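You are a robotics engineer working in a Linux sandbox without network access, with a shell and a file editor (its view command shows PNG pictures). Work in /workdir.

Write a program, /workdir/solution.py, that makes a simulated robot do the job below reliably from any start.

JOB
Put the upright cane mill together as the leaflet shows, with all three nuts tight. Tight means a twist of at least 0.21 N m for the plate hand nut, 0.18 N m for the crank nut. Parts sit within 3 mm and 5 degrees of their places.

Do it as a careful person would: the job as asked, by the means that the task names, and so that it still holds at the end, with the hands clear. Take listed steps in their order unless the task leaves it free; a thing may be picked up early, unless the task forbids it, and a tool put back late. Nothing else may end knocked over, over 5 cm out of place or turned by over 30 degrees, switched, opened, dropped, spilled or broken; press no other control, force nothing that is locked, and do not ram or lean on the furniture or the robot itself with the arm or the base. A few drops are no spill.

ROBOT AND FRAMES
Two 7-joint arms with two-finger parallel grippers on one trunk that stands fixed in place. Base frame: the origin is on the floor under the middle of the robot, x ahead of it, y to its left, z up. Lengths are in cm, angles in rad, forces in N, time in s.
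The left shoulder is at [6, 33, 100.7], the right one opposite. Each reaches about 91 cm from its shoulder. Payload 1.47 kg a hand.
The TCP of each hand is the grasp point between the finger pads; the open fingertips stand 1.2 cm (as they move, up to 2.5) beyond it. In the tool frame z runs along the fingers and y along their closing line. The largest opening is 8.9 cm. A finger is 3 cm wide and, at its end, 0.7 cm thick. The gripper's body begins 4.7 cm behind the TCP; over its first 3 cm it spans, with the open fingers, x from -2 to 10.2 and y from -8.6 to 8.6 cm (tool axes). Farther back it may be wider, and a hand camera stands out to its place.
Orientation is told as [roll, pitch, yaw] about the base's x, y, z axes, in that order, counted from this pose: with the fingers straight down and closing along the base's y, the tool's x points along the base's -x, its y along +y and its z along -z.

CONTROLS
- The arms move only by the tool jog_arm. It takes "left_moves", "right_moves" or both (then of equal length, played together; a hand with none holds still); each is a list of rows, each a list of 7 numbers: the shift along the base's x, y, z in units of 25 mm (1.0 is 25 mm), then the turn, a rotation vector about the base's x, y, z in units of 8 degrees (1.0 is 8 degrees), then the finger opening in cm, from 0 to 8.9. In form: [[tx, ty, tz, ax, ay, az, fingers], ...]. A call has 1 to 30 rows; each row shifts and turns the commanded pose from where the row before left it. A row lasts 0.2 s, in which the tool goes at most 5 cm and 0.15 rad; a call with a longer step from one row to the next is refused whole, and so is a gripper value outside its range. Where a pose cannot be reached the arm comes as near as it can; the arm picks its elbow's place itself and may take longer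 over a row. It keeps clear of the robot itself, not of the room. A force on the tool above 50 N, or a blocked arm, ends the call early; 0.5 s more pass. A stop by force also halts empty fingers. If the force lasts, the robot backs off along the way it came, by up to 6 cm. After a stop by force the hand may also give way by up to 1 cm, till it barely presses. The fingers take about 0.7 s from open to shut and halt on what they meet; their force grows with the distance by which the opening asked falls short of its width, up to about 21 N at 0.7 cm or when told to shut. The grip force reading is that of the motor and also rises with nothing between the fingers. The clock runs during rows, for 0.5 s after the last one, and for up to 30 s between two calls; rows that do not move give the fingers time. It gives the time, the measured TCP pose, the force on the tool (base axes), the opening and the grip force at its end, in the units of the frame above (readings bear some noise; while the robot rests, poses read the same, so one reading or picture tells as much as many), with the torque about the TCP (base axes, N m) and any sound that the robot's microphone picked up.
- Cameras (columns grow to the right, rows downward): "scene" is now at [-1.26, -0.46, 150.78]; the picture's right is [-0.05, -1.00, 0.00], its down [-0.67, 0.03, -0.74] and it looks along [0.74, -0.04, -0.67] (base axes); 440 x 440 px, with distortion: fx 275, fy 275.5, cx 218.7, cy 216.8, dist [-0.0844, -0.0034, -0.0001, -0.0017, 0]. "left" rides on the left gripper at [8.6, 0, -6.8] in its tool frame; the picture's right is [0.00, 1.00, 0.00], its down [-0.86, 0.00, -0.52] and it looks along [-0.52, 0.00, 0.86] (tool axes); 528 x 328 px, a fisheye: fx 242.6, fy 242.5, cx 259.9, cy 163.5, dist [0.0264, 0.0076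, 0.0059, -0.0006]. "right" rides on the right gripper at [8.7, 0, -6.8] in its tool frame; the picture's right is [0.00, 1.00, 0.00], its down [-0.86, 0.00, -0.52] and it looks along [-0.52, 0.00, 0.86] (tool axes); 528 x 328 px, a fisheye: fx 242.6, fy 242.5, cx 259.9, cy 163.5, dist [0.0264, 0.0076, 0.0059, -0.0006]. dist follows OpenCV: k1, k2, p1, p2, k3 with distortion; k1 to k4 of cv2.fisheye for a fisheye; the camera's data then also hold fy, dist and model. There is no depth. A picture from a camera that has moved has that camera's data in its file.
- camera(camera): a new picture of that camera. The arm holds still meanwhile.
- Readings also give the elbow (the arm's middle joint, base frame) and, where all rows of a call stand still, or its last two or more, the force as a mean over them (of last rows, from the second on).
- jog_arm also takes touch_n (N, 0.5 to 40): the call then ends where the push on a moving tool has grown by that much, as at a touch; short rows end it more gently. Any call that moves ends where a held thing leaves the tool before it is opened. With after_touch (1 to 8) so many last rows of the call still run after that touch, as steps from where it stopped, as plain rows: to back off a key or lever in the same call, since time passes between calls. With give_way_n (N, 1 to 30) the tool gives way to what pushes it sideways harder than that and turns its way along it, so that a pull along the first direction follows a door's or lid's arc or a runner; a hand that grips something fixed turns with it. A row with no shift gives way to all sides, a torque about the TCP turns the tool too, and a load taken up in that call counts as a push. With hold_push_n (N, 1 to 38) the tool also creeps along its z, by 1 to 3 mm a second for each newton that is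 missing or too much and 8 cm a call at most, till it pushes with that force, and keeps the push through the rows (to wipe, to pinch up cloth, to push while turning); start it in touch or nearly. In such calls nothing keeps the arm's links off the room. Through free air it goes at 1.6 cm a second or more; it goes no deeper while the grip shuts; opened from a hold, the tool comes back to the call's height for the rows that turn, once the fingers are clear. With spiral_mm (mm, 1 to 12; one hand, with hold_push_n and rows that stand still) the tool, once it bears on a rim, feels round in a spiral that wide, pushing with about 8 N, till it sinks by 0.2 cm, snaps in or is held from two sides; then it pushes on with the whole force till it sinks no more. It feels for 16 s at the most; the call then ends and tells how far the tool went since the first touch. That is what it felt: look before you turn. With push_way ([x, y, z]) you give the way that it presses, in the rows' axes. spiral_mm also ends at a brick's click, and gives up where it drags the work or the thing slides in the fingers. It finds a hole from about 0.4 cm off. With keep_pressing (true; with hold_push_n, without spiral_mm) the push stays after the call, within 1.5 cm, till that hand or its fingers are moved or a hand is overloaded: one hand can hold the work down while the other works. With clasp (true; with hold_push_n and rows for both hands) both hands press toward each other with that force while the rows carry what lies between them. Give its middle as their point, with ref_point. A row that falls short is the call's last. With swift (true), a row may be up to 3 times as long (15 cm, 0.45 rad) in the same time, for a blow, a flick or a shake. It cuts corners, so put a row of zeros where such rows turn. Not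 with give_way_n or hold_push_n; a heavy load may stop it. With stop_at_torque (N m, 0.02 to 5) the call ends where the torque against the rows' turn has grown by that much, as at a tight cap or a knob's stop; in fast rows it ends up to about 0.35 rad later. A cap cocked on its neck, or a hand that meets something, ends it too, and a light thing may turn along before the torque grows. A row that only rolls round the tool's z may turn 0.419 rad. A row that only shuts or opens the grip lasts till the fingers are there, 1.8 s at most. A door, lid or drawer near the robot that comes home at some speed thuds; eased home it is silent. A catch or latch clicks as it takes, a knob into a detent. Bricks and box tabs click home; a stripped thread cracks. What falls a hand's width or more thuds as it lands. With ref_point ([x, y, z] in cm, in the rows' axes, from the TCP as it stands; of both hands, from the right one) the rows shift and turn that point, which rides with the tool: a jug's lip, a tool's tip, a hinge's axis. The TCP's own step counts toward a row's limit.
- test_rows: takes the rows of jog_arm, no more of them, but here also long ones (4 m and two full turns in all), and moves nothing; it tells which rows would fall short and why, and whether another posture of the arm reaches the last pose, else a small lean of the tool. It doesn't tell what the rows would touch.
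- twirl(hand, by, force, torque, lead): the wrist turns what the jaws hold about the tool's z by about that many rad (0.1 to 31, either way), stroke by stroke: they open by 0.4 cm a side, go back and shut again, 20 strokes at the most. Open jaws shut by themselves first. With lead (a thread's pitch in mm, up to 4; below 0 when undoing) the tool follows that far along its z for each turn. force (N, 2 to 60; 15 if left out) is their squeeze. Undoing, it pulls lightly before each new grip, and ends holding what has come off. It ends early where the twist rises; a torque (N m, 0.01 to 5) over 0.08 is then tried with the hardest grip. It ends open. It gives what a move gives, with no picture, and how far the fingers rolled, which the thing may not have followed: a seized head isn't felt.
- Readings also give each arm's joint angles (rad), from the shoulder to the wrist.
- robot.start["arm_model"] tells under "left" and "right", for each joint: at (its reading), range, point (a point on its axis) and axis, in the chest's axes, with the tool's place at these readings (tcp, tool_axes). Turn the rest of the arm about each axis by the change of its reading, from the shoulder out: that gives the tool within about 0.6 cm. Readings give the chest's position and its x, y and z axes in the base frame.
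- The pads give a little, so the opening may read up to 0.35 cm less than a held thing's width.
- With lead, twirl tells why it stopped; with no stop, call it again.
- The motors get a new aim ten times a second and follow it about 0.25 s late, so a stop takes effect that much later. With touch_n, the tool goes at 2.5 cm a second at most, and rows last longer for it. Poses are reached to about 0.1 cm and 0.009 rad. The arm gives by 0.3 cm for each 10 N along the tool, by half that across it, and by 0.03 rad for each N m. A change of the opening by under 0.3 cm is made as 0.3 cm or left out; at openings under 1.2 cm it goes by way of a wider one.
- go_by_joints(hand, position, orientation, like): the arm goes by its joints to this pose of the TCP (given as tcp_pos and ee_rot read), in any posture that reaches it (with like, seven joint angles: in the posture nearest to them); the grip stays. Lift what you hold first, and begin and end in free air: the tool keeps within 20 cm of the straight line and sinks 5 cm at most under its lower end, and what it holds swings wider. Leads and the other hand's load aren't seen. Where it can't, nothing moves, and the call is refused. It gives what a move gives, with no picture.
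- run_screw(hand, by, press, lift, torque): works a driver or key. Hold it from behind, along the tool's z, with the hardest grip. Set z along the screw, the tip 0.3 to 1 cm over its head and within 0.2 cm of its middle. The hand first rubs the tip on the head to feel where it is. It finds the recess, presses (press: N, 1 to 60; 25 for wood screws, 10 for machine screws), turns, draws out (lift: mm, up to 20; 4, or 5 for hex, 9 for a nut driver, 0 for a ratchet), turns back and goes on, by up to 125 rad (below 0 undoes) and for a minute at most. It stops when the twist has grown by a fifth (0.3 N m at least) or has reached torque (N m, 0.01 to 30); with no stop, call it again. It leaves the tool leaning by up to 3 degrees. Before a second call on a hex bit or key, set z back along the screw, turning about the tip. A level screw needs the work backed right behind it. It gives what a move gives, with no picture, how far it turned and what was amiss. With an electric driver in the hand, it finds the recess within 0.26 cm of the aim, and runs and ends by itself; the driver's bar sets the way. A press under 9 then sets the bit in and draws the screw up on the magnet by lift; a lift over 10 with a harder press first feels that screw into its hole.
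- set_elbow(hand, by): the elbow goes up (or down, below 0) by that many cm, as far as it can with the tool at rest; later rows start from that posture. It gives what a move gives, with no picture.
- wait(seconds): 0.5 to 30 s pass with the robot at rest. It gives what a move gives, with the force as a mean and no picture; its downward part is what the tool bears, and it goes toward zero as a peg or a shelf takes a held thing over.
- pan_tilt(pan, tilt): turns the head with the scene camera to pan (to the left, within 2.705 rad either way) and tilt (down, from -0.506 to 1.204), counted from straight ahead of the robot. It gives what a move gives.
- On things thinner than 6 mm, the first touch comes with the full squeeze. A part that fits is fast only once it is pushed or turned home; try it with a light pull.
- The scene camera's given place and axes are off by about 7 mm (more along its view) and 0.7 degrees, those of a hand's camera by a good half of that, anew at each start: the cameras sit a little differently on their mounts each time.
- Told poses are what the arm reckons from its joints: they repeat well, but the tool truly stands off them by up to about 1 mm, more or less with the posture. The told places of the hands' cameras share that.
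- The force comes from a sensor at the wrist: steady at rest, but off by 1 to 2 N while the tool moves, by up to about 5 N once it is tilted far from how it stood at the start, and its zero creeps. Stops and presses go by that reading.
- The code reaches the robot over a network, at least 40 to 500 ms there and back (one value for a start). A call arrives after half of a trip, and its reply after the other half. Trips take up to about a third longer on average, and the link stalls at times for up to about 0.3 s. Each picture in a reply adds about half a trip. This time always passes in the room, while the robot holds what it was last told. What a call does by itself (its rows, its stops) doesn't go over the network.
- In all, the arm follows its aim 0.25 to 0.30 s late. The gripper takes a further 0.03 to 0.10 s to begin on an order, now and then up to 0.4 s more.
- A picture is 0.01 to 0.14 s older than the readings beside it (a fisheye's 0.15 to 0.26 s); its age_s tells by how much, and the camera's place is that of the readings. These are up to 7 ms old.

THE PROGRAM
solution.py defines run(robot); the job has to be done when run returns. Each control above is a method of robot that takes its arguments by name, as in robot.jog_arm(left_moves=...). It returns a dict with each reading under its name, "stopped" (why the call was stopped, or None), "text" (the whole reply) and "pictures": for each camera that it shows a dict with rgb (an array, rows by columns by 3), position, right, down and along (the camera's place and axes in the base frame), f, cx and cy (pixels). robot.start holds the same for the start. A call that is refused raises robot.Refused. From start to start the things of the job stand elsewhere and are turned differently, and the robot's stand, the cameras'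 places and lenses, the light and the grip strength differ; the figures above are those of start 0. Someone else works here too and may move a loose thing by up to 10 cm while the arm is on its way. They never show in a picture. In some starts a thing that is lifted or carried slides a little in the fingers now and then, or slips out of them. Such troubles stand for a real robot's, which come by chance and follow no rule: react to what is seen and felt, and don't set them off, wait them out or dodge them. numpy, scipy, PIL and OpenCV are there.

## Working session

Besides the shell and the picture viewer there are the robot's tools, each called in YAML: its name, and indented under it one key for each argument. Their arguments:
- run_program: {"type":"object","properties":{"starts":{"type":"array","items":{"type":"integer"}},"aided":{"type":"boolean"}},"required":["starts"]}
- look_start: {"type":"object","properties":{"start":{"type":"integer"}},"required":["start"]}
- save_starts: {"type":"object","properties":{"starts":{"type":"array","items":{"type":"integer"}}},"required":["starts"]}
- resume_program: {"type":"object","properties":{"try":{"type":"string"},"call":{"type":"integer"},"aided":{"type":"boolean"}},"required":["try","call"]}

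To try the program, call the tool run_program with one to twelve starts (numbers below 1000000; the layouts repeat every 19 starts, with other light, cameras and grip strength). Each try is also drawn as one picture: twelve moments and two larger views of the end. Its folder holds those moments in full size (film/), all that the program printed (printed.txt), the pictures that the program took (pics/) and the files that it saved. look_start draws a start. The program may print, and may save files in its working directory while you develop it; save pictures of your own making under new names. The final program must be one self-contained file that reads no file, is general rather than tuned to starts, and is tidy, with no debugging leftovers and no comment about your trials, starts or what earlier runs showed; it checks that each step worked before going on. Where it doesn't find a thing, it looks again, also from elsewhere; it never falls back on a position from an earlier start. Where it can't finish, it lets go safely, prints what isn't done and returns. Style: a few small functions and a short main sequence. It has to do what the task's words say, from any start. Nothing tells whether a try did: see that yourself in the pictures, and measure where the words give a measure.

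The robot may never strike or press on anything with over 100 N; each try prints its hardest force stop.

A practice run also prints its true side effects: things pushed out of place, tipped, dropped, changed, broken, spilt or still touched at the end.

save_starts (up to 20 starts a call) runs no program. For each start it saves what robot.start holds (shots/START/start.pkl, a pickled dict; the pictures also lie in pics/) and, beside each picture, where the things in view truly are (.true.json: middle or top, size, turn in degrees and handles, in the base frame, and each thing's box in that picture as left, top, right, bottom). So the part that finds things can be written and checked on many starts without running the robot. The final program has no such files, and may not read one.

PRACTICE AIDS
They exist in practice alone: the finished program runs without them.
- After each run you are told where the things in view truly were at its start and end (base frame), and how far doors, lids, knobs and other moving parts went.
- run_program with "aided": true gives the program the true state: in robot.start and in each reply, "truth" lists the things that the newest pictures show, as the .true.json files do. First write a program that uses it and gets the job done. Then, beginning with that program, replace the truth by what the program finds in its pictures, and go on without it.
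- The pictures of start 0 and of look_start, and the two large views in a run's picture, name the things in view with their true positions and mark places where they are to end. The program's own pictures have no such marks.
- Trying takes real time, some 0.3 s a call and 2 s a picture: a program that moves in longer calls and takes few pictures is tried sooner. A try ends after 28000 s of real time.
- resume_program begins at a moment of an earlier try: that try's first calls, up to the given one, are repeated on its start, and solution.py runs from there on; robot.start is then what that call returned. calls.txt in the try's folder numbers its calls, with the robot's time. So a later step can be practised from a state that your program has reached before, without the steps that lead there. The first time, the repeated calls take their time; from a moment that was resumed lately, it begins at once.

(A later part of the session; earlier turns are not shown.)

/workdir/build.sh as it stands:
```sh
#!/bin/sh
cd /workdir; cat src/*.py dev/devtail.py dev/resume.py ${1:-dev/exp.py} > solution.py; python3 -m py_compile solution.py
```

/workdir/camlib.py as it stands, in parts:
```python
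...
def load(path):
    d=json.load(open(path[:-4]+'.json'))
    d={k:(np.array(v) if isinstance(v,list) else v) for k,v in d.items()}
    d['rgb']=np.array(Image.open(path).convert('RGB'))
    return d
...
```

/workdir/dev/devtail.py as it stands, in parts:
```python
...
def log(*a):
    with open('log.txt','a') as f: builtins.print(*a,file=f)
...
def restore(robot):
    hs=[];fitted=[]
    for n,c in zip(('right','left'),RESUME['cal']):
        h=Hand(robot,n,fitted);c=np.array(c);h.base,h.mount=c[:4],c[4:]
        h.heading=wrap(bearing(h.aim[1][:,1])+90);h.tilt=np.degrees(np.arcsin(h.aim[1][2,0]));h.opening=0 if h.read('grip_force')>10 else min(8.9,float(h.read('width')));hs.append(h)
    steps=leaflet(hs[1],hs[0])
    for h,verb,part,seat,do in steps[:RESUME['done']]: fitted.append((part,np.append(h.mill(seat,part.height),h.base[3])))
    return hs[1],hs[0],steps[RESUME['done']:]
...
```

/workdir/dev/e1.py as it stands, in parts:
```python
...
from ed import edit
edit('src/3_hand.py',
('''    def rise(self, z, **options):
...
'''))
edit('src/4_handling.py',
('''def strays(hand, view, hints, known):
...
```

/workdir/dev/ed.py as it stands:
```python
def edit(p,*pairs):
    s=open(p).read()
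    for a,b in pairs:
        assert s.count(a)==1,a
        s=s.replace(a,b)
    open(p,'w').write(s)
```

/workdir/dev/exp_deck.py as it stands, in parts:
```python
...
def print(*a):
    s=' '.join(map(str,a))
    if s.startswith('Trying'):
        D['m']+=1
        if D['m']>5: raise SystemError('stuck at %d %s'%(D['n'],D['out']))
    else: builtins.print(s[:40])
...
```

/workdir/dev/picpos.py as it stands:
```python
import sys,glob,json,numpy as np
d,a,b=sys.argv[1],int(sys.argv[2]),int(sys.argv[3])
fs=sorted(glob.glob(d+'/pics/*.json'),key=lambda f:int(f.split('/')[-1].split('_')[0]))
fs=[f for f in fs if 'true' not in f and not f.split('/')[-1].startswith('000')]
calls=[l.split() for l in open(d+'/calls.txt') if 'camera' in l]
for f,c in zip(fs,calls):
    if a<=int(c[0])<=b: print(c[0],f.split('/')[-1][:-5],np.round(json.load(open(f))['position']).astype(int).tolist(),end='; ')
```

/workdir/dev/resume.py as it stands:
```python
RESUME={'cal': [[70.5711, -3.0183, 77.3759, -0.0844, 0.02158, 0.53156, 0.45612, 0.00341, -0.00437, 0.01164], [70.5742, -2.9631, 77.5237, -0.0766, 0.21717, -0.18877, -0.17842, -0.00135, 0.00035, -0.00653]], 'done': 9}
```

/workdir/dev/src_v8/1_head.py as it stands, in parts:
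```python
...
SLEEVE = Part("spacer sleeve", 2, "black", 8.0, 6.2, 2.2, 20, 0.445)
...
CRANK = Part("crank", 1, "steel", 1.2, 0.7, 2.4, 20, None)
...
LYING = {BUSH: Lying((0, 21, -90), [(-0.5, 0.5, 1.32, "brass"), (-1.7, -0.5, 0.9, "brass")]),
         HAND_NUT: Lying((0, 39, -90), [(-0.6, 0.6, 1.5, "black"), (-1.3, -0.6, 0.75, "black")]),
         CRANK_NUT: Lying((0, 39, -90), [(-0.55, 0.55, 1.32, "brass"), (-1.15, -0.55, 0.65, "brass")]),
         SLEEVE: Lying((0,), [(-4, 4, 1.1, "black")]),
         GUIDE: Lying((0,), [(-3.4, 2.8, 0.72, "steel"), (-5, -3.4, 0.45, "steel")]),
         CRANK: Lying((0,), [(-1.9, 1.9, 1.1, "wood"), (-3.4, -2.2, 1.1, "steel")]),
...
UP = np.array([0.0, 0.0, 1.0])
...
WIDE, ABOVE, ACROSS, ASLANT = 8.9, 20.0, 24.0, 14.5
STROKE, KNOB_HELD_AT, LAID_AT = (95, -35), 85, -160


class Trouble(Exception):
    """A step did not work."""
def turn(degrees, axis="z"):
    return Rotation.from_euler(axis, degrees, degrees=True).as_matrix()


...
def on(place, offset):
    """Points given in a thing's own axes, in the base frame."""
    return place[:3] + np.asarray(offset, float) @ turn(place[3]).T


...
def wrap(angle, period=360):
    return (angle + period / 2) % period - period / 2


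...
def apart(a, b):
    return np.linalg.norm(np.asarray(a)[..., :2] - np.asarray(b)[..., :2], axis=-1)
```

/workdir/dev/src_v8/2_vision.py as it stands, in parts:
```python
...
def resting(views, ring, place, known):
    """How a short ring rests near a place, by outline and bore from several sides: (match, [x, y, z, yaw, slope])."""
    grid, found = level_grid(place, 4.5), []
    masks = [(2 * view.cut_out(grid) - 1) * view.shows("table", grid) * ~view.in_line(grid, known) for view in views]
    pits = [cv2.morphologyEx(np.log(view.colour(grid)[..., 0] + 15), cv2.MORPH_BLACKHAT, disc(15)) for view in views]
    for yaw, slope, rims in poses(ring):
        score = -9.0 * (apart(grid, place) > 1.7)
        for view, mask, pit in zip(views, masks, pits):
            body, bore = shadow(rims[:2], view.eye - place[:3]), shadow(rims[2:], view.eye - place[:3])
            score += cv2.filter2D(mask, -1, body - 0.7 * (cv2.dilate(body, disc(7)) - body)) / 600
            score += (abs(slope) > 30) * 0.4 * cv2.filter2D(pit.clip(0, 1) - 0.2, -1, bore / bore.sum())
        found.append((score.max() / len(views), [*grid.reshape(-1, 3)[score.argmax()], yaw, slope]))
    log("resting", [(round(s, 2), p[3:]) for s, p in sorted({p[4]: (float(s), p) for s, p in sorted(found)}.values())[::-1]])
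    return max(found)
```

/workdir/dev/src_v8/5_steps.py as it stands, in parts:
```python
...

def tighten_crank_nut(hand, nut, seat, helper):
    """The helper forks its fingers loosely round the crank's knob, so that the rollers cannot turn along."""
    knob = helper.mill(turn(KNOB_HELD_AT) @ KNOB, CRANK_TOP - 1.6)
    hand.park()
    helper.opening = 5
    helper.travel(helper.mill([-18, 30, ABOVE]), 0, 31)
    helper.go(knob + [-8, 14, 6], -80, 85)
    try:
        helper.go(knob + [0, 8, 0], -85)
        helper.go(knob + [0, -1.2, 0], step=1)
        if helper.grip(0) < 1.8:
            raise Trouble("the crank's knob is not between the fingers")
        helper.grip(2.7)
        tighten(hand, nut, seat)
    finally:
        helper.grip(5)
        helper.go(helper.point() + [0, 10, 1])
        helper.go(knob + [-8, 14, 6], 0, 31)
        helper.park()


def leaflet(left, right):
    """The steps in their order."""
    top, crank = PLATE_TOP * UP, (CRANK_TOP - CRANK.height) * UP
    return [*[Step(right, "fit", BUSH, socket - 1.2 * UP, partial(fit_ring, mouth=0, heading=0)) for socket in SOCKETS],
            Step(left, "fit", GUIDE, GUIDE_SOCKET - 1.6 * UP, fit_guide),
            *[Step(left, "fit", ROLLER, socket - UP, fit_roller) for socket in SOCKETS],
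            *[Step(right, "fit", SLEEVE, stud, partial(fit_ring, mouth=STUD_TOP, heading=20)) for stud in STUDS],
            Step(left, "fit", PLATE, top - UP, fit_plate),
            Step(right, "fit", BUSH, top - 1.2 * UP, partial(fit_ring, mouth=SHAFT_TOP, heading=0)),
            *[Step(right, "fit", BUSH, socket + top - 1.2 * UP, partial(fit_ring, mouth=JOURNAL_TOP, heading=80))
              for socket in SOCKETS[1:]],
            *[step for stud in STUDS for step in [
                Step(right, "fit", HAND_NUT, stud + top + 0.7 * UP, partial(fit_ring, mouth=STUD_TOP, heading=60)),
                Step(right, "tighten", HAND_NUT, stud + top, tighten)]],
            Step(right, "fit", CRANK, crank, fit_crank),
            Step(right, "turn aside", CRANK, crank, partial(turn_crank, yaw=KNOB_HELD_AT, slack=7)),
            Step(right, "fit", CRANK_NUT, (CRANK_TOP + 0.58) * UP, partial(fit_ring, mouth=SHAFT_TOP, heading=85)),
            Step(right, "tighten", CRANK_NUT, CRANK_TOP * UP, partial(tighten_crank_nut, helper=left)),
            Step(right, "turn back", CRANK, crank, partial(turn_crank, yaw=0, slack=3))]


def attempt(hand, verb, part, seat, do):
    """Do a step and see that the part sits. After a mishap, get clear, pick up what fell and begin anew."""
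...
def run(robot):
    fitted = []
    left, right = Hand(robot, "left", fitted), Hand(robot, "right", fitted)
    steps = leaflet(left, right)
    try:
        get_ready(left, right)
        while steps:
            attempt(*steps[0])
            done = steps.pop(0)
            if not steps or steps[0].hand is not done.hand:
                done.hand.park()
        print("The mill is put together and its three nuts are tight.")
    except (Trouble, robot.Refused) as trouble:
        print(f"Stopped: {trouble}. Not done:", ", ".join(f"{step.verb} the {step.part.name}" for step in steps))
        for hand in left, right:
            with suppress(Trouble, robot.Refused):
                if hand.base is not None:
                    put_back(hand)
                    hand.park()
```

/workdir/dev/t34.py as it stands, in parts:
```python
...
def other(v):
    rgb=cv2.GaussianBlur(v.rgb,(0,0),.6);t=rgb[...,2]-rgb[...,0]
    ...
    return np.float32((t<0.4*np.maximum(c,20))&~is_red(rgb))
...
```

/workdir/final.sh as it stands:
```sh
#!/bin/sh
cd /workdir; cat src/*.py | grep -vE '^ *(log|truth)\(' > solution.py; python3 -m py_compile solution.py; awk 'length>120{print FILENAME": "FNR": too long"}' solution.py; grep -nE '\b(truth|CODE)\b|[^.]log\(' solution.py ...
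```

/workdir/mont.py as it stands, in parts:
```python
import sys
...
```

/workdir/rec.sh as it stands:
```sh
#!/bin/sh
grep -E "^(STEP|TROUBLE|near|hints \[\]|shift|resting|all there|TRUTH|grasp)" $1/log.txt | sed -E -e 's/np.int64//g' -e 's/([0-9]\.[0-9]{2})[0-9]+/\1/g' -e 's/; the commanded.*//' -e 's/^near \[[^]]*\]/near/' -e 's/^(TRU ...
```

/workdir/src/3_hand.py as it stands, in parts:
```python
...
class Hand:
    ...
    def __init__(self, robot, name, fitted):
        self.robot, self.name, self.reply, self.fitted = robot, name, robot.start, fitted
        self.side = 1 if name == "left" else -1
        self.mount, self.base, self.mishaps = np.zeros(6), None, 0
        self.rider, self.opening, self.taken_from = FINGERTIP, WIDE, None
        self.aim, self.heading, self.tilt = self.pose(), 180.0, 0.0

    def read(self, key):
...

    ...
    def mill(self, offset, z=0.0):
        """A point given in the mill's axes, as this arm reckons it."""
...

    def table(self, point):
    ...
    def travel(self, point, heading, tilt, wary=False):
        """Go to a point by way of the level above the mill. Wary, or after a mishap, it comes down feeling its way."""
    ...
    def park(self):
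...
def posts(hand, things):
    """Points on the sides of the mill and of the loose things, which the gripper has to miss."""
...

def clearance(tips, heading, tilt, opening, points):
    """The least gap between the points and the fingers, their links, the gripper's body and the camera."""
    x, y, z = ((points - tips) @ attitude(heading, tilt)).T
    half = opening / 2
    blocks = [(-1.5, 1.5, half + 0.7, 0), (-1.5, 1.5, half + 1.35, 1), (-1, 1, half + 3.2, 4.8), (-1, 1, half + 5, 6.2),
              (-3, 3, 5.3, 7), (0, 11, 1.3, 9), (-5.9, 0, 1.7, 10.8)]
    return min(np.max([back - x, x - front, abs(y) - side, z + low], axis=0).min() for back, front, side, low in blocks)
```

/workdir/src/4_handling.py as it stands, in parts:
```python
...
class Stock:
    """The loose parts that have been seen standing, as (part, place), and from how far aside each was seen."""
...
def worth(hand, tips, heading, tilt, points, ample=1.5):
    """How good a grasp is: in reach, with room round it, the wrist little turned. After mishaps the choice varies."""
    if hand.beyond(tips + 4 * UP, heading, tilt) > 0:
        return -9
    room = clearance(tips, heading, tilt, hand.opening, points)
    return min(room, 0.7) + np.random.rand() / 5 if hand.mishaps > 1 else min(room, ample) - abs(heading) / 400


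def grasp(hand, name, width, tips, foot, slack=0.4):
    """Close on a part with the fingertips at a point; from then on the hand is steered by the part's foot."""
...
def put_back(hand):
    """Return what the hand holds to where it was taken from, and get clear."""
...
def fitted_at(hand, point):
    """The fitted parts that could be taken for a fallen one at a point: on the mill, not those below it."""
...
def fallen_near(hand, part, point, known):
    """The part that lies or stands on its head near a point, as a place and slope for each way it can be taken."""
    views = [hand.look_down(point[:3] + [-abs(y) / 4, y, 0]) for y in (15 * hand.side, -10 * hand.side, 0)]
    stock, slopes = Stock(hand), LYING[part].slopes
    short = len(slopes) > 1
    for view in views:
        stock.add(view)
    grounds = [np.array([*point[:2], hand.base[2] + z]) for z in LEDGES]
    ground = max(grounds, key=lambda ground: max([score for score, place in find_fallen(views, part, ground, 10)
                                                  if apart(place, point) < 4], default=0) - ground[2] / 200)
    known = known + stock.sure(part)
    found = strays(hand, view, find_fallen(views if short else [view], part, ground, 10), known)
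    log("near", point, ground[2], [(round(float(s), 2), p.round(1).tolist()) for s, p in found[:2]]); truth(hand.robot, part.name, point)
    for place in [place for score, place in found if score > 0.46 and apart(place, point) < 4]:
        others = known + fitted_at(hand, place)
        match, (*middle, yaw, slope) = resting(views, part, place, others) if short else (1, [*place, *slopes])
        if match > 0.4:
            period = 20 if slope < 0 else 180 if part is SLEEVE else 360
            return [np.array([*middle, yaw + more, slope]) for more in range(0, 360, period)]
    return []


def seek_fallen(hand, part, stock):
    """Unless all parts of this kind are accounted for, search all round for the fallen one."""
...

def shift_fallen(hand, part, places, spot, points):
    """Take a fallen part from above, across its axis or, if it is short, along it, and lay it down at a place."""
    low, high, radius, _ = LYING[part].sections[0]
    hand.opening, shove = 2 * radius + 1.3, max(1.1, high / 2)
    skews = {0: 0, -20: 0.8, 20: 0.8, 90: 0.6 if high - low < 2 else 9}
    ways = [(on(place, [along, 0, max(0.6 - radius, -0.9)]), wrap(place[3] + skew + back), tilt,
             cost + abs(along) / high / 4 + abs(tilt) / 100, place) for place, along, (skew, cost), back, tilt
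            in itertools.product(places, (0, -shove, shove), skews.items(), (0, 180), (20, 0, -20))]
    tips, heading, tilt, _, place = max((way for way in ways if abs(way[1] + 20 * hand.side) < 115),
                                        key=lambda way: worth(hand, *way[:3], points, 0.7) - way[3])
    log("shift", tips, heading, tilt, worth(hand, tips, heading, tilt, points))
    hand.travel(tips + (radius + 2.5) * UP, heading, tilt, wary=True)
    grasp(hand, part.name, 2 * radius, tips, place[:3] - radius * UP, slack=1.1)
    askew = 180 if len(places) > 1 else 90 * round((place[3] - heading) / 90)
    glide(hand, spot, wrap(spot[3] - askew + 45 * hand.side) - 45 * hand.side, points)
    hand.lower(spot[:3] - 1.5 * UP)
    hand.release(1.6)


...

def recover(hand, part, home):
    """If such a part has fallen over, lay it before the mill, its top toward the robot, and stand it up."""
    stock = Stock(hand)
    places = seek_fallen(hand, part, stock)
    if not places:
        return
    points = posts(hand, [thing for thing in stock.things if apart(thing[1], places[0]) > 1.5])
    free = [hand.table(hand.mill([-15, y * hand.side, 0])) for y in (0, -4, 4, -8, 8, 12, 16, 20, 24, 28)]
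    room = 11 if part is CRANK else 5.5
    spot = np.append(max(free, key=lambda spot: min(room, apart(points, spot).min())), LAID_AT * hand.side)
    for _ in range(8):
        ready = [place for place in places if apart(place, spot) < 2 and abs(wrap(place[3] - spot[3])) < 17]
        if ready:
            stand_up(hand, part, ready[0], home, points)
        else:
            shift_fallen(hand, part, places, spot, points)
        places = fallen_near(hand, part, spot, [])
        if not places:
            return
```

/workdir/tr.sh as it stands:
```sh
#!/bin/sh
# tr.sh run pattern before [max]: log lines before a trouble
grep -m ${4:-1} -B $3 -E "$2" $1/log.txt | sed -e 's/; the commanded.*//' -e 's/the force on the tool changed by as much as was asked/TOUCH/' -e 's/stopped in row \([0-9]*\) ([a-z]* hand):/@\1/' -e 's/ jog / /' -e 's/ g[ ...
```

```bash
cd /workdir; for s in 61 72 73 76 80; do echo "=== $s"; ./rec.sh runs/040_start$s | sed -E 's/T \[[0-9.]+, [-0-9.]+, 77.3\] t0 \| //g' | tail -13 | cut -c1-230; echo; done
```

```text
=== 61
STEP roller 0 524 | grasp | T [67.5, -6.8, 85.9] t1 | T [67.4, -6.9, 82.0] t0 | 
STEP roller 0 559 | grasp | T [67.5, 0.8, 85.9] t0 | T [67.5, 0.8, 82.0] t0 | 
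STEP spacer sleeve 0 595 | grasp | TROUBLE dev 618 | 
STEP spacer sleeve 1 618 | 
near 74.03 0.63 | T [66.3, 11.9, 75.5] t96 | shift [66.25 12.01 74.63] 30.0 20 0.63 | TROUBLE the spacer sleeve is not between the fingers 668 | 
STEP spacer sleeve 2 668 | 
near 74.03 0.64 | T [66.5, 12.0, 75.5] t96 | shift [66.42 12.18 74.63] 30.0 20 0.78 | TROUBLE the spacer sleeve is not between the fingers 719 | 
STEP spacer sleeve 3 719 | 
near 74.03 0.64 | T [66.7, 12.1, 75.4] t96 | shift [66.69 12.35 74.63] 30.0 20 0.85 | TROUBLE the spacer sleeve is not between the fingers 770 | 
STEP spacer sleeve 4 770 | 
near 74.03 0.65 | T [66.6, 12.2, 75.4] t96 | shift [66.63 12.39 74.63] 30.0 20 0.80 | TROUBLE the spacer sleeve is not between the fingers 821 | 
STEP spacer sleeve 5 821 | 
near 74.03 0.65 | T [66.6, 12.2, 75.4] t96 | shift [66.61 12.36 74.63] 30.0 20 0.73 | 

=== 72
STEP bush 1 74 | T [68.7, -4.7, 78.5] t69 | T [68.7, -4.7, 78.5] t69 | T [68.7, -4.7, 78.5] t69 | 
near 77.44 0.73 | T [68.7, -4.7, 78.5] t69 | resting [(0.38, [156, 0]), (0.33, [18, 21]) | resting [(0.39, [156, 0]), (0.32, [24, 21]) | grasp | T [68.7, -4.7, 78.5] t69 | T [70.6, -3.0, 80.5] t0 | 
STEP bush 0 145 | grasp | T [52.8, -12.7, 75.1] t0 | T [67.4, -5.9, 78.3] t88 | T [64.7, -6.9, 78.5] t0 | T [60.6, -13.5, 75.1] t0 | TROUBLE dev 167 | 
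STEP bush 1 167 | T [67.4, -5.9, 78.3] t88 | T [64.7, -6.9, 78.5] t0 | T [67.4, -5.9, 78.3] t88 | T [64.7, -6.9, 78.5] t0 | T [67.4, -5.9, 78.3] t88 | T [64.7, -6.9, 78.5] t0 | 
near 77.44 0.63 | T [67.4, -5.9, 78.3] t88 | resting [(0.65, [144, 0]), (0.59, [36, 21]) | shift [67. -5.87 78.05] -36.0 0 0.34 | TROUBLE the bush is not between the fingers 217 | 
STEP bush 2 217 | T [67.4, -5.8, 78.3] t90 | T [64.7, -6.8, 78.5] t0 | T [67.4, -5.8, 78.3] t90 | T [64.7, -6.8, 78.5] t0 | T [67.4, -5.8, 78.3] t90 | T [64.7, -6.8, 78.5] t0 | 
near 77.44 0.62 | T [67.4, -5.8, 78.3] t90 | resting [(0.77, [144, 0]), (0.73, [24, 21]) | shift [66.95 -5.92 78.05] -36.0 0 0.47 | TROUBLE the bush is not between the fingers 268 | 
STEP bush 3 268 | T [67.4, -5.8, 78.3] t89 | T [64.7, -6.8, 78.5] t0 | T [67.4, -5.8, 78.3] t89 | T [64.7, -6.8, 78.5] t0 | T [67.4, -5.8, 78.3] t89 | T [64.7, -6.8, 78.5] t0 | 
near 77.44 0.61 | T [67.4, -5.8, 78.3] t89 | resting [(0.71, [138, 0]), (0.7, [24, 21]) | shift [67.06 -5.65 78.05] -42.0 0 0.16 | TROUBLE the bush is not between the fingers 319 | 
STEP bush 4 319 | T [67.4, -5.8, 78.3] t90 | T [64.7, -6.6, 78.5] t0 | T [67.4, -5.8, 78.3] t90 | T [64.7, -6.6, 78.5] t0 | T [67.4, -5.8, 78.3] t90 | T [64.7, -6.6, 78.5] t0 | 
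near 77.44 0.62 | T [67.4, -5.8, 78.3] t90 | T [64.7, -6.6, 78.5] t0 | resting [(0.73, [126, 0]), (0.72, [6, 21]) | shift [66.87 -5.85 78.05] 126.0 0 0.74 | TROUBLE the bush is not between the fingers 370 | 
STEP bush 5 370 | T [67.4, -5.9, 78.3] t90 | T [64.7, -6.7, 78.5] t0 | T [67.4, -5.9, 78.3] t90 | T [64.7, -6.7, 78.5] t0 | T [67.4, -5.9, 78.3] t90 | T [64.7, -6.7, 78.5] t0 | 
near 77.44 0.61 | T [67.4, -5.9, 78.3] t90 | T [64.7, -6.7, 78.5] t0 | resting [(0.74, [138, 0]), (0.73, [24, 21]) | shift [66.95 -6.01 78.05] -42.0 20 0.13 | 

=== 73
near 86.35 0.57 | T [68.8, -2.8, 87.5] t0 | resting [(0.66, [72, 0]), (0.64, [180, 21]) | shift [68.88 -2.34 86.95] 72.0 20 -1.49 | TROUBLE the bush is not between the fingers 474 | 
STEP bush 2 474 | T [68.6, -2.7, 87.5] t6 | T [68.6, -2.7, 87.5] t6 | T [68.6, -2.7, 87.5] t6 | 
near 73.95 [] | 
near 86.35 0.55 | T [68.6, -2.7, 87.5] t6 | resting [(0.66, [78, 0]), (0.64, [0, -90]) | shift [68.62 -2.2 86.95] 78.0 20 -1.22 | TROUBLE stopped in row 9 (right hand): the force on the tool changed by as much as was asked | 
STEP bush 3 532 | T [68.6, -2.7, 87.5] t6 | T [68.6, -2.7, 87.5] t6 | T [68.6, -2.7, 87.5] t6 | 
near 73.95 [] | 
near 86.35 0.54 | T [68.6, -2.7, 87.5] t6 | resting [(0.74, [84, 0]), (0.73, [186, 21]) | shift [68.55 -2.32 86.95] 84.0 20 -1.21 | TROUBLE stopped in row 3 (right hand): the force on the tool changed by as much as was asked | 
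STEP bush 4 592 | T [68.6, -2.8, 87.5] t6 | T [68.6, -2.8, 87.5] t6 | T [68.6, -2.8, 87.5] t6 | 
near 73.95 [] | 
near 86.35 0.54 | T [68.6, -2.8, 87.5] t6 | resting [(0.68, [78, 0]), (0.65, [0, -90]) | shift [68.61 -2.21 86.95] 78.0 20 -1.30 | TROUBLE the bush is not between the fingers 654 | 
STEP bush 5 654 | T [68.6, -2.8, 87.5] t6 | T [68.6, -2.8, 87.5] t6 | T [68.6, -2.8, 87.5] t6 | 
near 73.95 [] | 
near 86.35 0.54 | T [68.6, -2.8, 87.5] t6 | resting [(0.69, [78, 0]), (0.66, [180, 21]) | shift [68.55 -2.27 86.95] 78.0 20 -1.30 | 

=== 76
STEP roller 0 532 | grasp | T [67.5, -6.8, 85.9] t1 | T [67.5, -6.8, 82.0] t0 | 
STEP roller 0 566 | grasp | T [67.5, 0.8, 85.9] t1 | T [67.4, 0.8, 82.0] t0 | 
STEP spacer sleeve 0 602 | grasp | T [71.3, 10.5, 75.0] t90 | TROUBLE dev 625 | 
STEP spacer sleeve 1 625 | 
near 73.97 0.69 | T [71.3, 10.5, 75.0] t90 | shift [69.25 10.31 74.58] 6.0 20 -0.31 | TROUBLE the spacer sleeve is not between the fingers 675 | 
STEP spacer sleeve 2 675 | 
near 73.97 0.69 | T [71.3, 10.5, 75.0] t90 | shift [69.31 10.27 74.58] 6.0 20 -0.26 | TROUBLE the spacer sleeve is not between the fingers 726 | 
STEP spacer sleeve 3 726 | 
near 73.97 0.7 | T [71.3, 10.5, 75.0] t90 | shift [69.34 10.31 74.58] 6.0 20 -0.18 | TROUBLE the spacer sleeve is not between the fingers 777 | 
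STEP spacer sleeve 4 777 | 
near 73.97 0.67 | T [71.3, 10.5, 75.0] t90 | shift [69.27 10.37 74.58] 6.0 20 -0.17 | TROUBLE the spacer sleeve is not between the fingers 828 | 
STEP spacer sleeve 5 828 | 
near 73.97 0.71 | T [71.3, 10.5, 75.0] t90 | shift [69.29 10.27 74.58] 6.0 20 -0.25 | 

=== 80
STEP bush 0 386 | grasp | T [68.7, -3.4, 87.5] t4 | T [59.9, -12.7, 75.1] t0 | TROUBLE dev 412 | 
STEP bush 1 412 | T [68.7, -3.4, 87.5] t4 | T [68.7, -3.4, 87.5] t4 | T [68.7, -3.4, 87.5] t4 | 
near 84.92 0.4 | 
near 86.42 0.5 | T [68.7, -3.4, 87.5] t4 | resting [(0.64, [78, 0]), (0.62, [78, 21]) | shift [68.73 -3.01 87.02] 78.0 20 -1.43 | TROUBLE the bush is not between the fingers 471 | 
STEP bush 2 471 | T [68.6, -3.9, 87.5] t4 | T [68.6, -3.9, 87.5] t4 | T [68.6, -3.9, 87.5] t4 | 
near 86.42 0.51 | T [68.6, -3.9, 87.5] t4 | resting [(0.66, [72, 0]), (0.65, [78, 21]) | shift [68.7 -3.49 87.02] 72.0 20 -1.17 | TROUBLE the bush is not between the fingers 522 | 
STEP bush 3 522 | T [68.7, -4.0, 87.5] t4 | T [68.7, -4.0, 87.5] t4 | T [68.7, -4.0, 87.5] t4 | 
near 86.42 0.49 | T [68.7, -4.0, 87.5] t4 | resting [(0.64, [78, 0]), (0.62, [78, 21]) | shift [68.69 -3.6 87.02] 78.0 20 -1.08 | TROUBLE the bush is not between the fingers 573 | 
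STEP bush 4 573 | T [68.7, -4.0, 87.5] t3 | T [68.7, -4.0, 87.5] t3 | T [68.7, -4.0, 87.5] t3 | 
near 86.42 0.51 | T [68.7, -4.0, 87.5] t3 | resting [(0.65, [78, 21]), (0.64, [60, 0]) | shift [68.69 -3.66 87.02] 78.0 20 -1.26 | TROUBLE the bush is not between the fingers 624 | 
STEP bush 5 624 | T [68.7, -4.0, 87.5] t4 | T [68.7, -4.0, 87.5] t4 | T [68.7, -4.0, 87.5] t4 | 
near 84.92 0.4 | 
near 86.42 0.5 | T [68.7, -4.0, 87.5] t4 | resting [(0.65, [78, 0]), (0.64, [78, 21]) | shift [68.73 -3.6 87.02] 78.0 20 -1.14 | 
```

```bash
cd /workdir && cat mkres.py dev/exp_on.py dev/resume.py; ./tr.sh runs/040_start76 "TROUBLE the spacer sleeve is not" 4; ./tr.sh runs/040_start61 "TROUBLE the spacer sleeve is not" 4;  ./tr.sh runs/040_start72 "TROUBLE the bush is not" 3 3; python3 dev/picpos.py runs/040_start76 660 675;  python3 dev/picpos.py runs/040_start61 655 668; python3 dev/picpos.py runs/040_start72 205 217
```

```text
# mkres.py run steps_done [cal run]: writes dev/resume.py, prints the call to resume from
import sys,re
L=open(sys.argv[1]+'/log.txt').read().split('\n');n=int(sys.argv[2])
cal=[eval(l[l.rindex('['):]) for l in L if l.startswith('cal ')]
st=[l for l in L if re.match(r'STEP .* 0 \d+$',l)]
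open('dev/resume.py','w').write(f'RESUME={dict(cal=cal,done=n)}\n');print(st[n])
def go_on(steps):
    for hand, steps in itertools.groupby(steps, key=lambda step: step[0]):
        for step in steps: attempt(*step)
        hand.park()
def main(robot):
    left,right,steps=restore(robot)
    go_on(steps)
RESUME={'cal': [[70.5711, -3.0183, 77.3759, -0.0844, 0.02158, 0.53156, 0.45612, 0.00341, -0.00437, 0.01164], [70.5742, -2.9631, 77.5237, -0.0766, 0.21717, -0.18877, -0.17842, -0.00135, 0.00035, -0.00653]], 'done': 9}
  #672 go_ r t1398.7 [67.09 10.27 99.69] [0.004 0.351 -3.035] F[0.2 -0.3 0.9] w8.89  q [0.82, 0.876, -0.344, 0.801, 0.093, 1.189, 0.508]
  #673 r t1407.5 [68.48 10.2 80.5] [0.004 0.349 -3.035] F[0.7 0.0 0.9] w3.5 {'touch_n': 6}
  #674 r t1409.5 [68.47 10.28 79.04] [-0.005 0.347 -3.039] F[-1.3 -1.3 2.5] w3.5 {'touch_n': 6} @7 TOUCH
  #675 r t1411.1 [68.47 10.2 79.08] [-0.005 0.347 -3.037] F[0.4 -0.2 0.7] w0.0 
TROUBLE the spacer sleeve is not between the fingers 675
  #665 go_ r t1484.5 [65.46 11.64 99.7] [0.0 0.351 -2.618] F[0.3 -0.4 0.1] w8.88  q [0.667, 0.745, -0.019, 1.002, -0.037, 1.047, 0.145]
  #666 r t1493.6 [65.5 11.55 80.49] [0.0 0.351 -2.62] F[0.3 -0.1 0.1] w3.52 {'touch_n': 6}
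  #667 r t1495.8 [65.54 11.58 79.08] [0.0 0.351 -2.62] F[0.3 -0.1 0.1] w3.52 {'touch_n': 6} @7 TOUCH
  #668 r t1497.5 [65.54 11.57 79.09] [0.0 0.351 -2.62] F[0.6 0.1 0.1] w0.0 
TROUBLE the spacer sleeve is not between the fingers 668
  #215 r t513.4 [66.88 -5.9 84.36] [0.0 0.0 2.515] F[0.0 -0.3 -0.3] w4.0 {'touch_n': 6}
  #216 r t516.1 [66.93 -5.83 82.03] [0.002 0.0 2.515] F[-0.5 -0.6 0.4] w4.0 {'touch_n': 6} @9 TOUCH
  #217 r t518.1 [66.97 -5.83 82.08] [0.0 0.001 2.515] F[0.0 -0.6 1.1] w0.0 
TROUBLE the bush is not between the fingers 217
--
  #266 r t653.4 [66.91 -5.95 84.34] [-0.002 0.001 2.513] F[0.4 -0.3 -0.5] w3.92 {'touch_n': 6}
  #267 r t656.1 [67.0 -5.88 82.05] [0.0 0.001 2.513] F[-0.3 -0.4 0.5] w3.92 {'touch_n': 6} @9 TOUCH
  #268 r t658.1 [66.92 -5.94 82.07] [-0.002 0.003 2.513] F[0.6 -0.5 0.4] w0.0 
TROUBLE the bush is not between the fingers 268
--
  #317 r t794.4 [67.13 -5.64 84.39] [0.007 0.0 2.407] F[0.1 -0.1 -0.3] w4.0 {'touch_n': 6}
  #318 r t797.1 [67.19 -5.67 82.04] [-0.001 0.0 2.407] F[0.0 -0.1 0.0] w4.0 {'touch_n': 6} @9 TOUCH
  #319 r t799.1 [67.08 -5.66 82.08] [-0.003 0.0 2.407] F[0.1 -0.4 0.2] w0.0 
TROUBLE the bush is not between the fingers 319
662 719_right [58, 8, 110]; 665 723_right [66, -5, 110]; 668 726_right [66, 20, 110]; 671 729_right [70, 10, 110]; 655 713_right [58, 8, 110]; 658 717_right [63, -3, 110]; 661 720_right [64, 21, 110]; 664 723_right [66, 12, 110]; 207 246_right [64, -21, 110]; 210 249_right [65, 4, 110]; 213 252_right [68, -6, 110]; 
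```

```bash
cd /workdir && R=runs/040_start; python3 mont.py m.png 2 3 crop=150,50,380,240 ${R}76/pics/729_right.png ${R}61/pics/723_right.png ${R}72/pics/252_right.png
```

```text
(no output)
```

View /workdir/m.png

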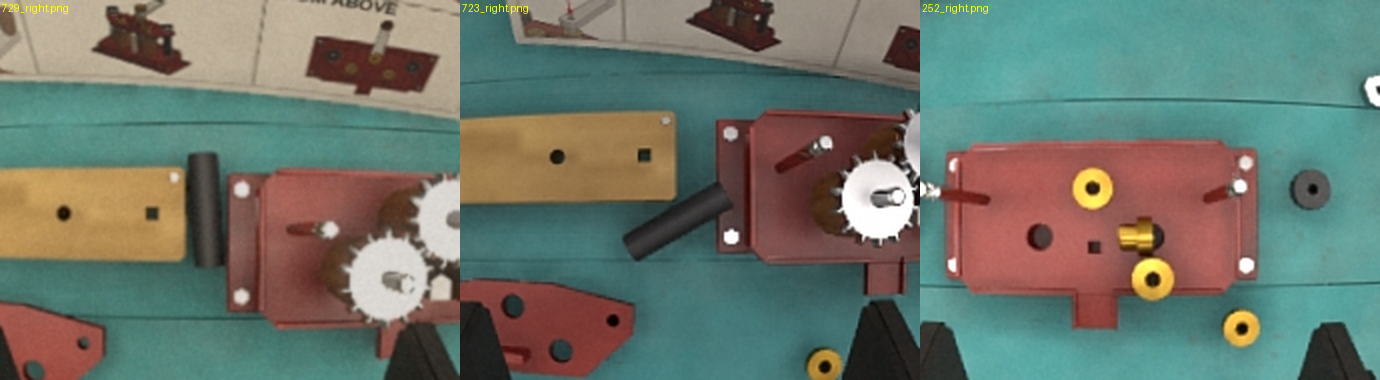

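```bash
cd /workdir && cat > dev/t43.py <<'EOF'
import glob,re
n=0;tot=0
for f in sorted(glob.glob('runs/025_*/log.txt')+glob.glob('runs/027_*/log.txt')+glob.glob('runs/033_*/log.txt')+glob.glob('runs/036_*/log.txt')+[f'runs/034_start{s}/log.txt' for s in (37,40,50,55,56,59,20)]):
    L=[l for l in open(f) if not l.startswith('  #')];tot+=1
    out=[];first=False
    for l in L:
        if l.startswith('STEP'): name=l[5:].rsplit(' ',2)[0].split()[-1];first=True
        if l.startswith('shift') and first:
            first=False;p=[round(float(v)) for v in re.search(r'\[(.*?)\]',l).group(1).split()];out.append(f"{name}{p}{float(l.split()[-1]):.1f}".replace(' ',''));n+=1
    if out: print(f[5:16],*out)
print(n,tot)
EOF
python3 dev/t43.py
```

```text
025_start35 bush[69,13,75]-9.0 bush[69,13,75]-9.0 bush[69,13,75]-9.0 bush[69,14,75]-9.0 bush[69,13,75]-9.0 bush[69,13,75]-9.0 bush[69,14,75]-9.0 bush[69,14,75]-9.0
025_start37 bush[69,14,75]-9.0 bush[69,13,75]-9.0 bush[69,13,75]-9.0 bush[69,14,75]-9.0 bush[69,13,75]-9.0 roller[57,0,75]0.8
025_start40 bush[69,14,75]-9.0 bush[69,13,75]-9.0 bush[69,14,75]-9.0 bush[69,14,75]-9.0 bush[69,13,75]-9.0 bush[69,13,75]-9.0 bush[69,13,75]-9.0 bush[69,13,75]-9.0
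025_start41 roller[57,-6,75]1.3 roller[57,-6,75]0.7 sleeve[68,10,75]-1.8 sleeve[68,10,75]-1.7 sleeve[68,10,75]-1.5 sleeve[68,10,75]-1.6 nut[62,-28,75]1.3 nut[62,-29,75]0.8
027_start37 nut[54,-12,75]-0.2
027_start40 sleeve[55,-3,75]1.4 sleeve[58,-46,75]0.4
027_start41 sleeve[54,-45,75]1.4
027_start50 sleeve[64,-47,75]1.5 sleeve[56,-45,75]0.9
033_start29 roller[55,2,75]1.3
033_start50 sleeve[55,-14,75]1.5
033_start55 sleeve[64,-38,75]1.0 bush[53,2,75]1.3 bush[57,1,75]0.8 bush[56,1,75]0.7 bush[55,1,75]0.8 bush[59,5,75]0.7 bush[61,2,75]0.8 bush[62,3,75]-0.1 bush[61,2,75]-0.3 bush[61,2,75]-0.3 bush[62,3,75]-0.5 bush[62,3,75]-0.6
033_start57 nut[57,-26,75]1.3
033_start58 guide[53,14,75]1.5 sleeve[57,6,75]1.5 crank[63,-29,75]1.3
034_start37 bush[56,6,75]1.5
034_start59 bush[66,-23,75]-0.6 bush[55,10,75]0.8
036_start67 bush[53,-24,75]1.4
036_start70 nut[57,-4,75]0.8
59 49
```

```bash
cd /workdir && cat > dev/e2.py <<'EOF'
import sys; sys.path.insert(0,'dev')
from ed import edit
edit('src/2_vision.py',
('''by outline and bore from several sides: (match, [x, y, z, yaw, slope])."""''','''by outline and bore from several sides: [x, y, z, yaw, slope]."""'''),
("    return max(found)\n","    return max(found)[1]\n"))
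edit('src/3_hand.py',
('''        self.mount, self.base, self.mishaps = np.zeros(6), None, 0
''','''        self.mount, self.base, self.other = np.zeros(6), None, None
        self.mishaps, self.failed_grasps = 0, []
'''),
('''def clearance(tips, heading, tilt, opening, points):
    """The least gap between the points and the fingers, their links, the gripper's body and the camera."""
''','''def clearance(tips, heading, tilt, opening, points, shut=0):
    """The least gap between the points and the closing fingers, their links, the gripper's body and the camera."""
'''),
('''    return min(np.max([back - x, x - front, abs(y) - side, z + low], axis=0).min() for back, front, side, low in blocks)
''','''    return min(np.max([back - x, x - front, abs(y) - side, (low < 4) * shut / 2 - abs(y), z + low], axis=0).min()
               for back, front, side, low in blocks)
'''))
edit('src/4_handling.py',
("    room = clearance(tips, heading, tilt, hand.opening, points)\n","    room = clearance(tips, heading, tilt, hand.opening, points, hand.opening - 1.4)\n"),
('''    for place in [place for score, place in found if score > 0.46 and apart(place, point) < 4]:
        others = known + fitted_at(hand, place)
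        match, (*middle, yaw, slope) = resting(views, part, place, others) if short else (1, [*place, *slopes])
        if match > 0.4:
''','''    for score, place in found:
        if score > 0.46 and apart(place, point) < 4:
            known += fitted_at(hand, place)
            *middle, yaw, slope = resting(views, part, place, known) if short else [*place, *slopes]
'''),
('''def shift_fallen(hand, part, places, spot, points):
    """Take a fallen part from above, across its axis or, if it is short, along it, and lay it down at a place."""
    low, high, radius, _ = LYING[part].sections[0]
    hand.opening, shove = 2 * radius + 1.3, max(1.1, high / 2)
    skews = {0: 0, -20: 0.8, 20: 0.8, 90: 0.6 if high - low < 2 else 9}
    ways = [(on(place, [along, 0, max(0.6 - radius, -0.9)]), wrap(place[3] + skew + back), tilt,
             cost + abs(along) / high / 4 + abs(tilt) / 100, place) for place, along, (skew, cost), back, tilt
            in itertools.product(places, (0, -shove, shove), skews.items(), (0, 180), (20, 0, -20))]
    tips, heading, tilt, _, place = max((way for way in ways if abs(way[1] + 20 * hand.side) < 115),
                                        key=lambda way: worth(hand, *way[:3], points, 0.7) - way[3])
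    log("shift", tips, heading, tilt, worth(hand, tips, heading, tilt, points))
    hand.travel(tips + (radius + 2.5) * UP, heading, tilt, wary=True)
    grasp(hand, part.name, 2 * radius, tips, place[:3] - radius * UP, slack=1.1)
    askew = 180 if len(places) > 1 else 90 * round((place[3] - heading) / 90)
''','''def ways_to_take(hand, part, places):
    """Grasps from above, across a fallen part's axis or, if it is short, along it, as (tips, heading, tilt, cost)."""
    low, high, radius, _ = LYING[part].sections[0]
    shoves = max(1.1, high / 2) * np.array([0, -1, 1, -2, 2] if part is SLEEVE else [0, -1, 1])
    skews = [(0, 0), (-20, 0.8), (20, 0.8)] + [(90, 0.6)] * (high - low < 2)
    for place, shove, (skew, cost), back, tilt in itertools.product(places, shoves, skews, (0, 180), (20, 0, -20)):
        tips = on(place, turn(90 * (skew == 90)) @ [shove, 0, max(0.6 - radius, -0.9)])
        heading = wrap(place[3] + skew + back)
        cost += sum(apart(tips, failed) < 1 and abs(wrap(heading - failed[3], 180)) < 30 for failed in hand.failed_grasps)
        if abs(heading + 20 * hand.side) < 115:
            yield tips, heading, tilt, cost + abs(shove) / high / 4 + abs(tilt) / 100


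def shift_fallen(hand, part, places, spot, points):
    """Take a fallen part in the best way that has not failed yet, and lay it down at a place."""
    place, radius = places[0], LYING[part].sections[0][2]
    hand.opening = 2 * radius + 1.3
    tips, heading, tilt, _ = max(ways_to_take(hand, part, places),
                                 key=lambda way: worth(hand, *way[:3], points, 0.7) - way[3])
    log("shift", tips, heading, tilt, worth(hand, tips, heading, tilt, points))
    if worth(hand, tips, heading, tilt, points) == UNREACHABLE:
        raise Trouble(f"the {part.name} lies beyond the {hand.name} hand's reach")
    hand.failed_grasps.append([*tips, heading])
    hand.travel(tips + (radius + 2.5) * UP, heading, tilt, wary=True)
    grasp(hand, part.name, 2 * radius, tips, place[:3] - radius * UP, slack=1.1)
    hand.failed_grasps.clear()
    askew = 180 if len(places) > 1 else 90 * round((place[3] - heading) / 90)
'''),
("        return -9\n","        return UNREACHABLE\n"),
('''def recover(hand, part, home):
    """If such a part has fallen over, lay it before the mill, its top toward the robot, and stand it up."""
    stock = Stock(hand)
    places = seek_fallen(hand, part, stock)
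    if not places:
        return
    points = posts(hand, [thing for thing in stock.things if apart(thing[1], places[0]) > 1.5])
    free = [hand.table(hand.mill([-15, y * hand.side, 0])) for y in (0, -4, 4, -8, 8, 12, 16, 20, 24, 28)]
    room = 11 if part is CRANK else 5.5
    spot = np.append(max(free, key=lambda spot: min(room, apart(points, spot).min())), LAID_AT * hand.side)
    for _ in range(8):
        ready''','''def size_up(hand, part):
    """The places of a fallen part, a free place for it before the mill, and the points of what stands round."""
    stock = Stock(hand)
    places = seek_fallen(hand, part, stock)
    points = posts(hand, [thing for thing in stock.things if all(apart(thing[1], place) > 1.5 for place in places)])
    free = [hand.table(hand.mill([-15, y * hand.side, 0])) for y in (0, -4, 4, -8, 8, 12, 16, 20, 24, 28)]
    room = 11 if part is CRANK else 5.5
    spot = max(free, key=lambda spot: min(room, apart(points, spot).min()))
    return places, np.append(spot, LAID_AT * hand.side), points


def lend_hand(helper, part):
    """Let the other hand look for a fallen part on its side of the mill and bring it to the middle."""
    helper.other.park()
    try:
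        places, spot, points = size_up(helper, part)
        if places:
            shift_fallen(helper, part, places, spot, points)
    finally:
        put_back(helper)
        helper.park()


def recover(hand, part, home):
    """If such a part has fallen over, lay it before the mill, its top toward the robot, and stand it up."""
    if hand.mishaps % 3 == 0:
        lend_hand(hand.other, part)
    places, spot, points = size_up(hand, part)
    for _ in range(8):
        if not places:
            return
        ready'''),
('''        places = fallen_near(hand, part, spot, [])
        if not places:
            return
''','''        places = fallen_near(hand, part, spot, [])
'''))
edit('src/1_head.py',("STROKE, KNOB_HELD_AT, LAID_AT = (95, -35), 85, -160\n","STROKE, KNOB_HELD_AT, LAID_AT = (95, -35), 85, -160\nUNREACHABLE = -9\n"))
edit('src/5_steps.py',
('''def tighten_crank_nut(hand, nut, seat, helper):
    """The helper forks its fingers loosely round the crank's knob, so that the rollers cannot turn along."""
''','''def tighten_crank_nut(hand, nut, seat):
    """The other hand forks its fingers loosely round the crank's knob, so that the rollers cannot turn along."""
    helper = hand.other
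'''),
("partial(tighten_crank_nut, helper=left)","tighten_crank_nut"),
("    steps = leaflet(left, right)\n","    left.other, right.other = right, left\n    steps = leaflet(left, right)\n"))
edit('dev/devtail.py',("    steps=leaflet(hs[1],hs[0])\n","    hs[0].other,hs[1].other=hs[1],hs[0]\n    steps=leaflet(hs[1],hs[0])\n"))
EOF
python3 dev/e2.py && ./final.sh; for s in 61 72 73 76 80; do grep -E "TROUBLE dev" runs/040_start$s/log.txt | tail -1; done
```

```text
solution.py: 912: too long
1243 solution.py
TROUBLE dev 618
TROUBLE dev 167
TROUBLE dev 406
TROUBLE dev 625
TROUBLE dev 412
```

```bash
cd /workdir && python3 - <<'EOF'
import sys,re,json; sys.path.insert(0,'dev')
from ed import edit
edit('src/4_handling.py',("apart(tips, failed) < 1 and abs(wrap(heading - failed[3], 180)) < 30 for failed in hand","apart(tips, old) < 1 and abs(wrap(heading - old[3], 180)) < 30 for old in hand"))
R={}
for s,n in (61,7),(72,1),(73,10),(76,7),(80,10):
    L=open(f'runs/040_start{s}/log.txt').read().split('\n')
    f=json.load(open(f'runs/040_start{s}/pics/000_right.json'))['f']
    R[f]=dict(cal=[eval(l[l.rindex('['):]) for l in L if l.startswith('cal ')],done=n)
print(list(R))
open('dev/resume.py','w').write(f'RESUMES={R}\nRESUME={{}}\n')
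open('dev/exp_one.py','w').write('''
def print(*a): builtins.print(' '.join(map(str,a)).split(': ',1)[-1].replace('stopped in ','')[:50])
def main(robot):
    f=robot.start['pictures']['right']['f'];RESUME.update(RESUMES[min(RESUMES,key=lambda k:abs(k-f))])
    left,right,steps=restore(robot)
    first=[1]
    def do(*a):
        if first: first.pop(); raise Trouble('dev')
        steps[0].do(*a)
    attempt(*steps[0][:4],do)
    attempt(*steps[1])
    right.park()
''')
EOF
./final.sh; ./build.sh dev/exp_one.py
```

```text
[242.6]
1243 solution.py
```

resume_program:
  try: "040_start76"
  call: 625
  aided: true

```text
start 76: the program ran to its end; ended at 4339 s after 1330 calls; force stops 0; side effects: none; picture: runs/041_start76/film.png
truly, at the start (base frame, cm): brass bush middle [52.9, -11.2, 75.1], turned -80.0 degrees; brass bush middle [52.3, -24.3, 75.1], turned -90.0 degrees; brass bush middle [53.7, -32.9, 75.1], turned -89.0 degrees; brass bush middle [70.2, -18.2, 75.1], turned -93.0 degrees; brass bush middle [61.0, -20.8, 75.1], turned -92.0 degrees; brass bush middle [64.7, -31.9, 75.1], turned -90.0 degrees; driving roller middle [71.0, 37.5, 81.7], turned -90.0 degrees; side roller middle [71.0, 29.0, 79.9], turned -90.0 degrees; side roller middle [71.0, 20.5, 79.9], turned -90.0 degrees; cane guide middle [71.1, 14.2, 78.6], turned -90.0 degrees; spacer sleeve middle [66.0, -46.6, 78.0], turned -72.0 degrees; spacer sleeve middle [72.2, -33.9, 78.0], turned -100.0 degrees; mill top plate middle [60.7, 27.4, 75.5], turned -92.0 degrees; mill crank middle [77.0, -21.6, 76.7], turned -121.0 degrees; plate hand nut middle [58.1, -14.2, 74.9], turned -68.0 degrees; plate hand nut middle [67.5, -25.1, 74.9], turned -121.0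 degrees
truly, at the end (base frame, cm): brass bush middle [70.6, -3.0, 86.1], turned 180.0 degrees; brass bush middle [55.6, 1.0, 75.1], turned -164.0 degrees; brass bush middle [55.5, -22.9, 75.1], turned -164.0 degrees; driving roller middle [70.7, -2.9, 83.8], turned -95.0 degrees; side roller middle [67.5, -6.8, 82.0], turned -102.0 degrees; side roller middle [67.4, 0.8, 82.0], turned -90.0 degrees; cane guide middle [66.8, -3.0, 79.7], turned -90.0 degrees; spacer sleeve middle [66.0, -46.6, 78.0], turned -72.0 degrees; spacer sleeve middle [71.3, 10.5, 75.0], turned -86.0 degrees; mill top plate middle [60.7, 27.4, 75.5], turned -92.0 degrees; mill crank middle [77.0, -21.6, 76.7], turned -121.0 degrees; plate hand nut middle [58.1, -14.2, 74.9], turned -68.0 degrees; plate hand nut middle [67.5, -25.1, 74.9], turned -121.0 degrees; crank nut middle [59.0, -35.1, 74.9], turned -117.0 degrees; leaflet middle [89.9, 10.5, 87.3], turned -94.0 degrees
dev
the bush is not seen in its seat
the bush is not seen in its seat
the bush is not seen in its seat
the bush is not seen in its seat
the bush is not seen in its seat
the bush does not go home
the bush is not between the fingers
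the bush is not seen in its seat
the bush is no longer where it was
the bush is not seen in its seat
the bush is not seen in its seat
GAVE UP cannot fit the bush
```

resume_program:
  try: "040_start80"
  call: 412
  aided: true

```text
start 80: the program ran to its end; ended at 1438 s after 255 calls; force stops 0; side effects: none; picture: runs/042_start80/film.png
truly, at the start (base frame, cm): brass bush middle [54.4, -14.8, 75.1], turned -118.0 degrees; brass bush middle [54.5, -25.3, 75.1], turned -127.0 degrees; brass bush middle [56.2, -35.2, 75.1], turned -87.0 degrees; brass bush middle [59.9, -12.7, 75.1], turned -83.0 degrees; brass bush middle [61.4, -27.4, 75.1], turned -92.0 degrees; brass bush middle [61.0, -33.2, 75.1], turned -80.0 degrees; driving roller middle [71.0, 37.5, 81.7], turned -90.0 degrees; side roller middle [71.0, 29.0, 79.9], turned -90.0 degrees; side roller middle [71.0, 20.5, 79.9], turned -90.0 degrees; cane guide middle [71.1, 14.2, 78.6], turned -90.0 degrees; spacer sleeve middle [52.2, -45.9, 78.0], turned -94.0 degrees; spacer sleeve middle [70.9, -35.6, 78.0], turned -101.0 degrees; mill top plate middle [58.3, 24.5, 75.5], turned -92.0 degrees; mill crank middle [76.7, -31.3, 76.7], turned -83.0 degrees; plate hand nut middle [70.4, -19.4, 74.9], turned -63.0 degrees; plate hand nut middle [71.1, -29.2, 74.9], turned -111.0 degrees
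truly, at the end (base frame, cm): brass bush middle [55.8, -7.0, 75.1], turned -56.0 degrees; brass bush middle [67.4, -6.8, 86.3], turned -3.0 degrees; brass bush middle [70.6, -3.0, 86.3], turned -174.0 degrees; driving roller middle [70.6, -3.0, 83.8], turned -88.0 degrees; side roller middle [67.4, -6.9, 82.0], turned -108.0 degrees; side roller middle [67.4, 0.9, 82.0], turned -102.0 degrees; cane guide middle [66.8, -3.0, 79.7], turned -90.0 degrees; spacer sleeve middle [70.0, -10.8, 81.4], turned -76.0 degrees; spacer sleeve middle [70.0, 4.8, 81.4], turned -83.0 degrees; mill top plate middle [68.9, -2.9, 86.9], turned -90.0 degrees; mill crank middle [76.7, -31.3, 76.7], turned -83.0 degrees; plate hand nut middle [70.4, -19.4, 74.9], turned -63.0 degrees; plate hand nut middle [71.1, -29.2, 74.9], turned -111.0 degrees; crank nut middle [81.4, -35.2, 74.9], turned -87.0 degrees
dev
the bush is not between the fingers
the bush is not between the fingers
DONE
```

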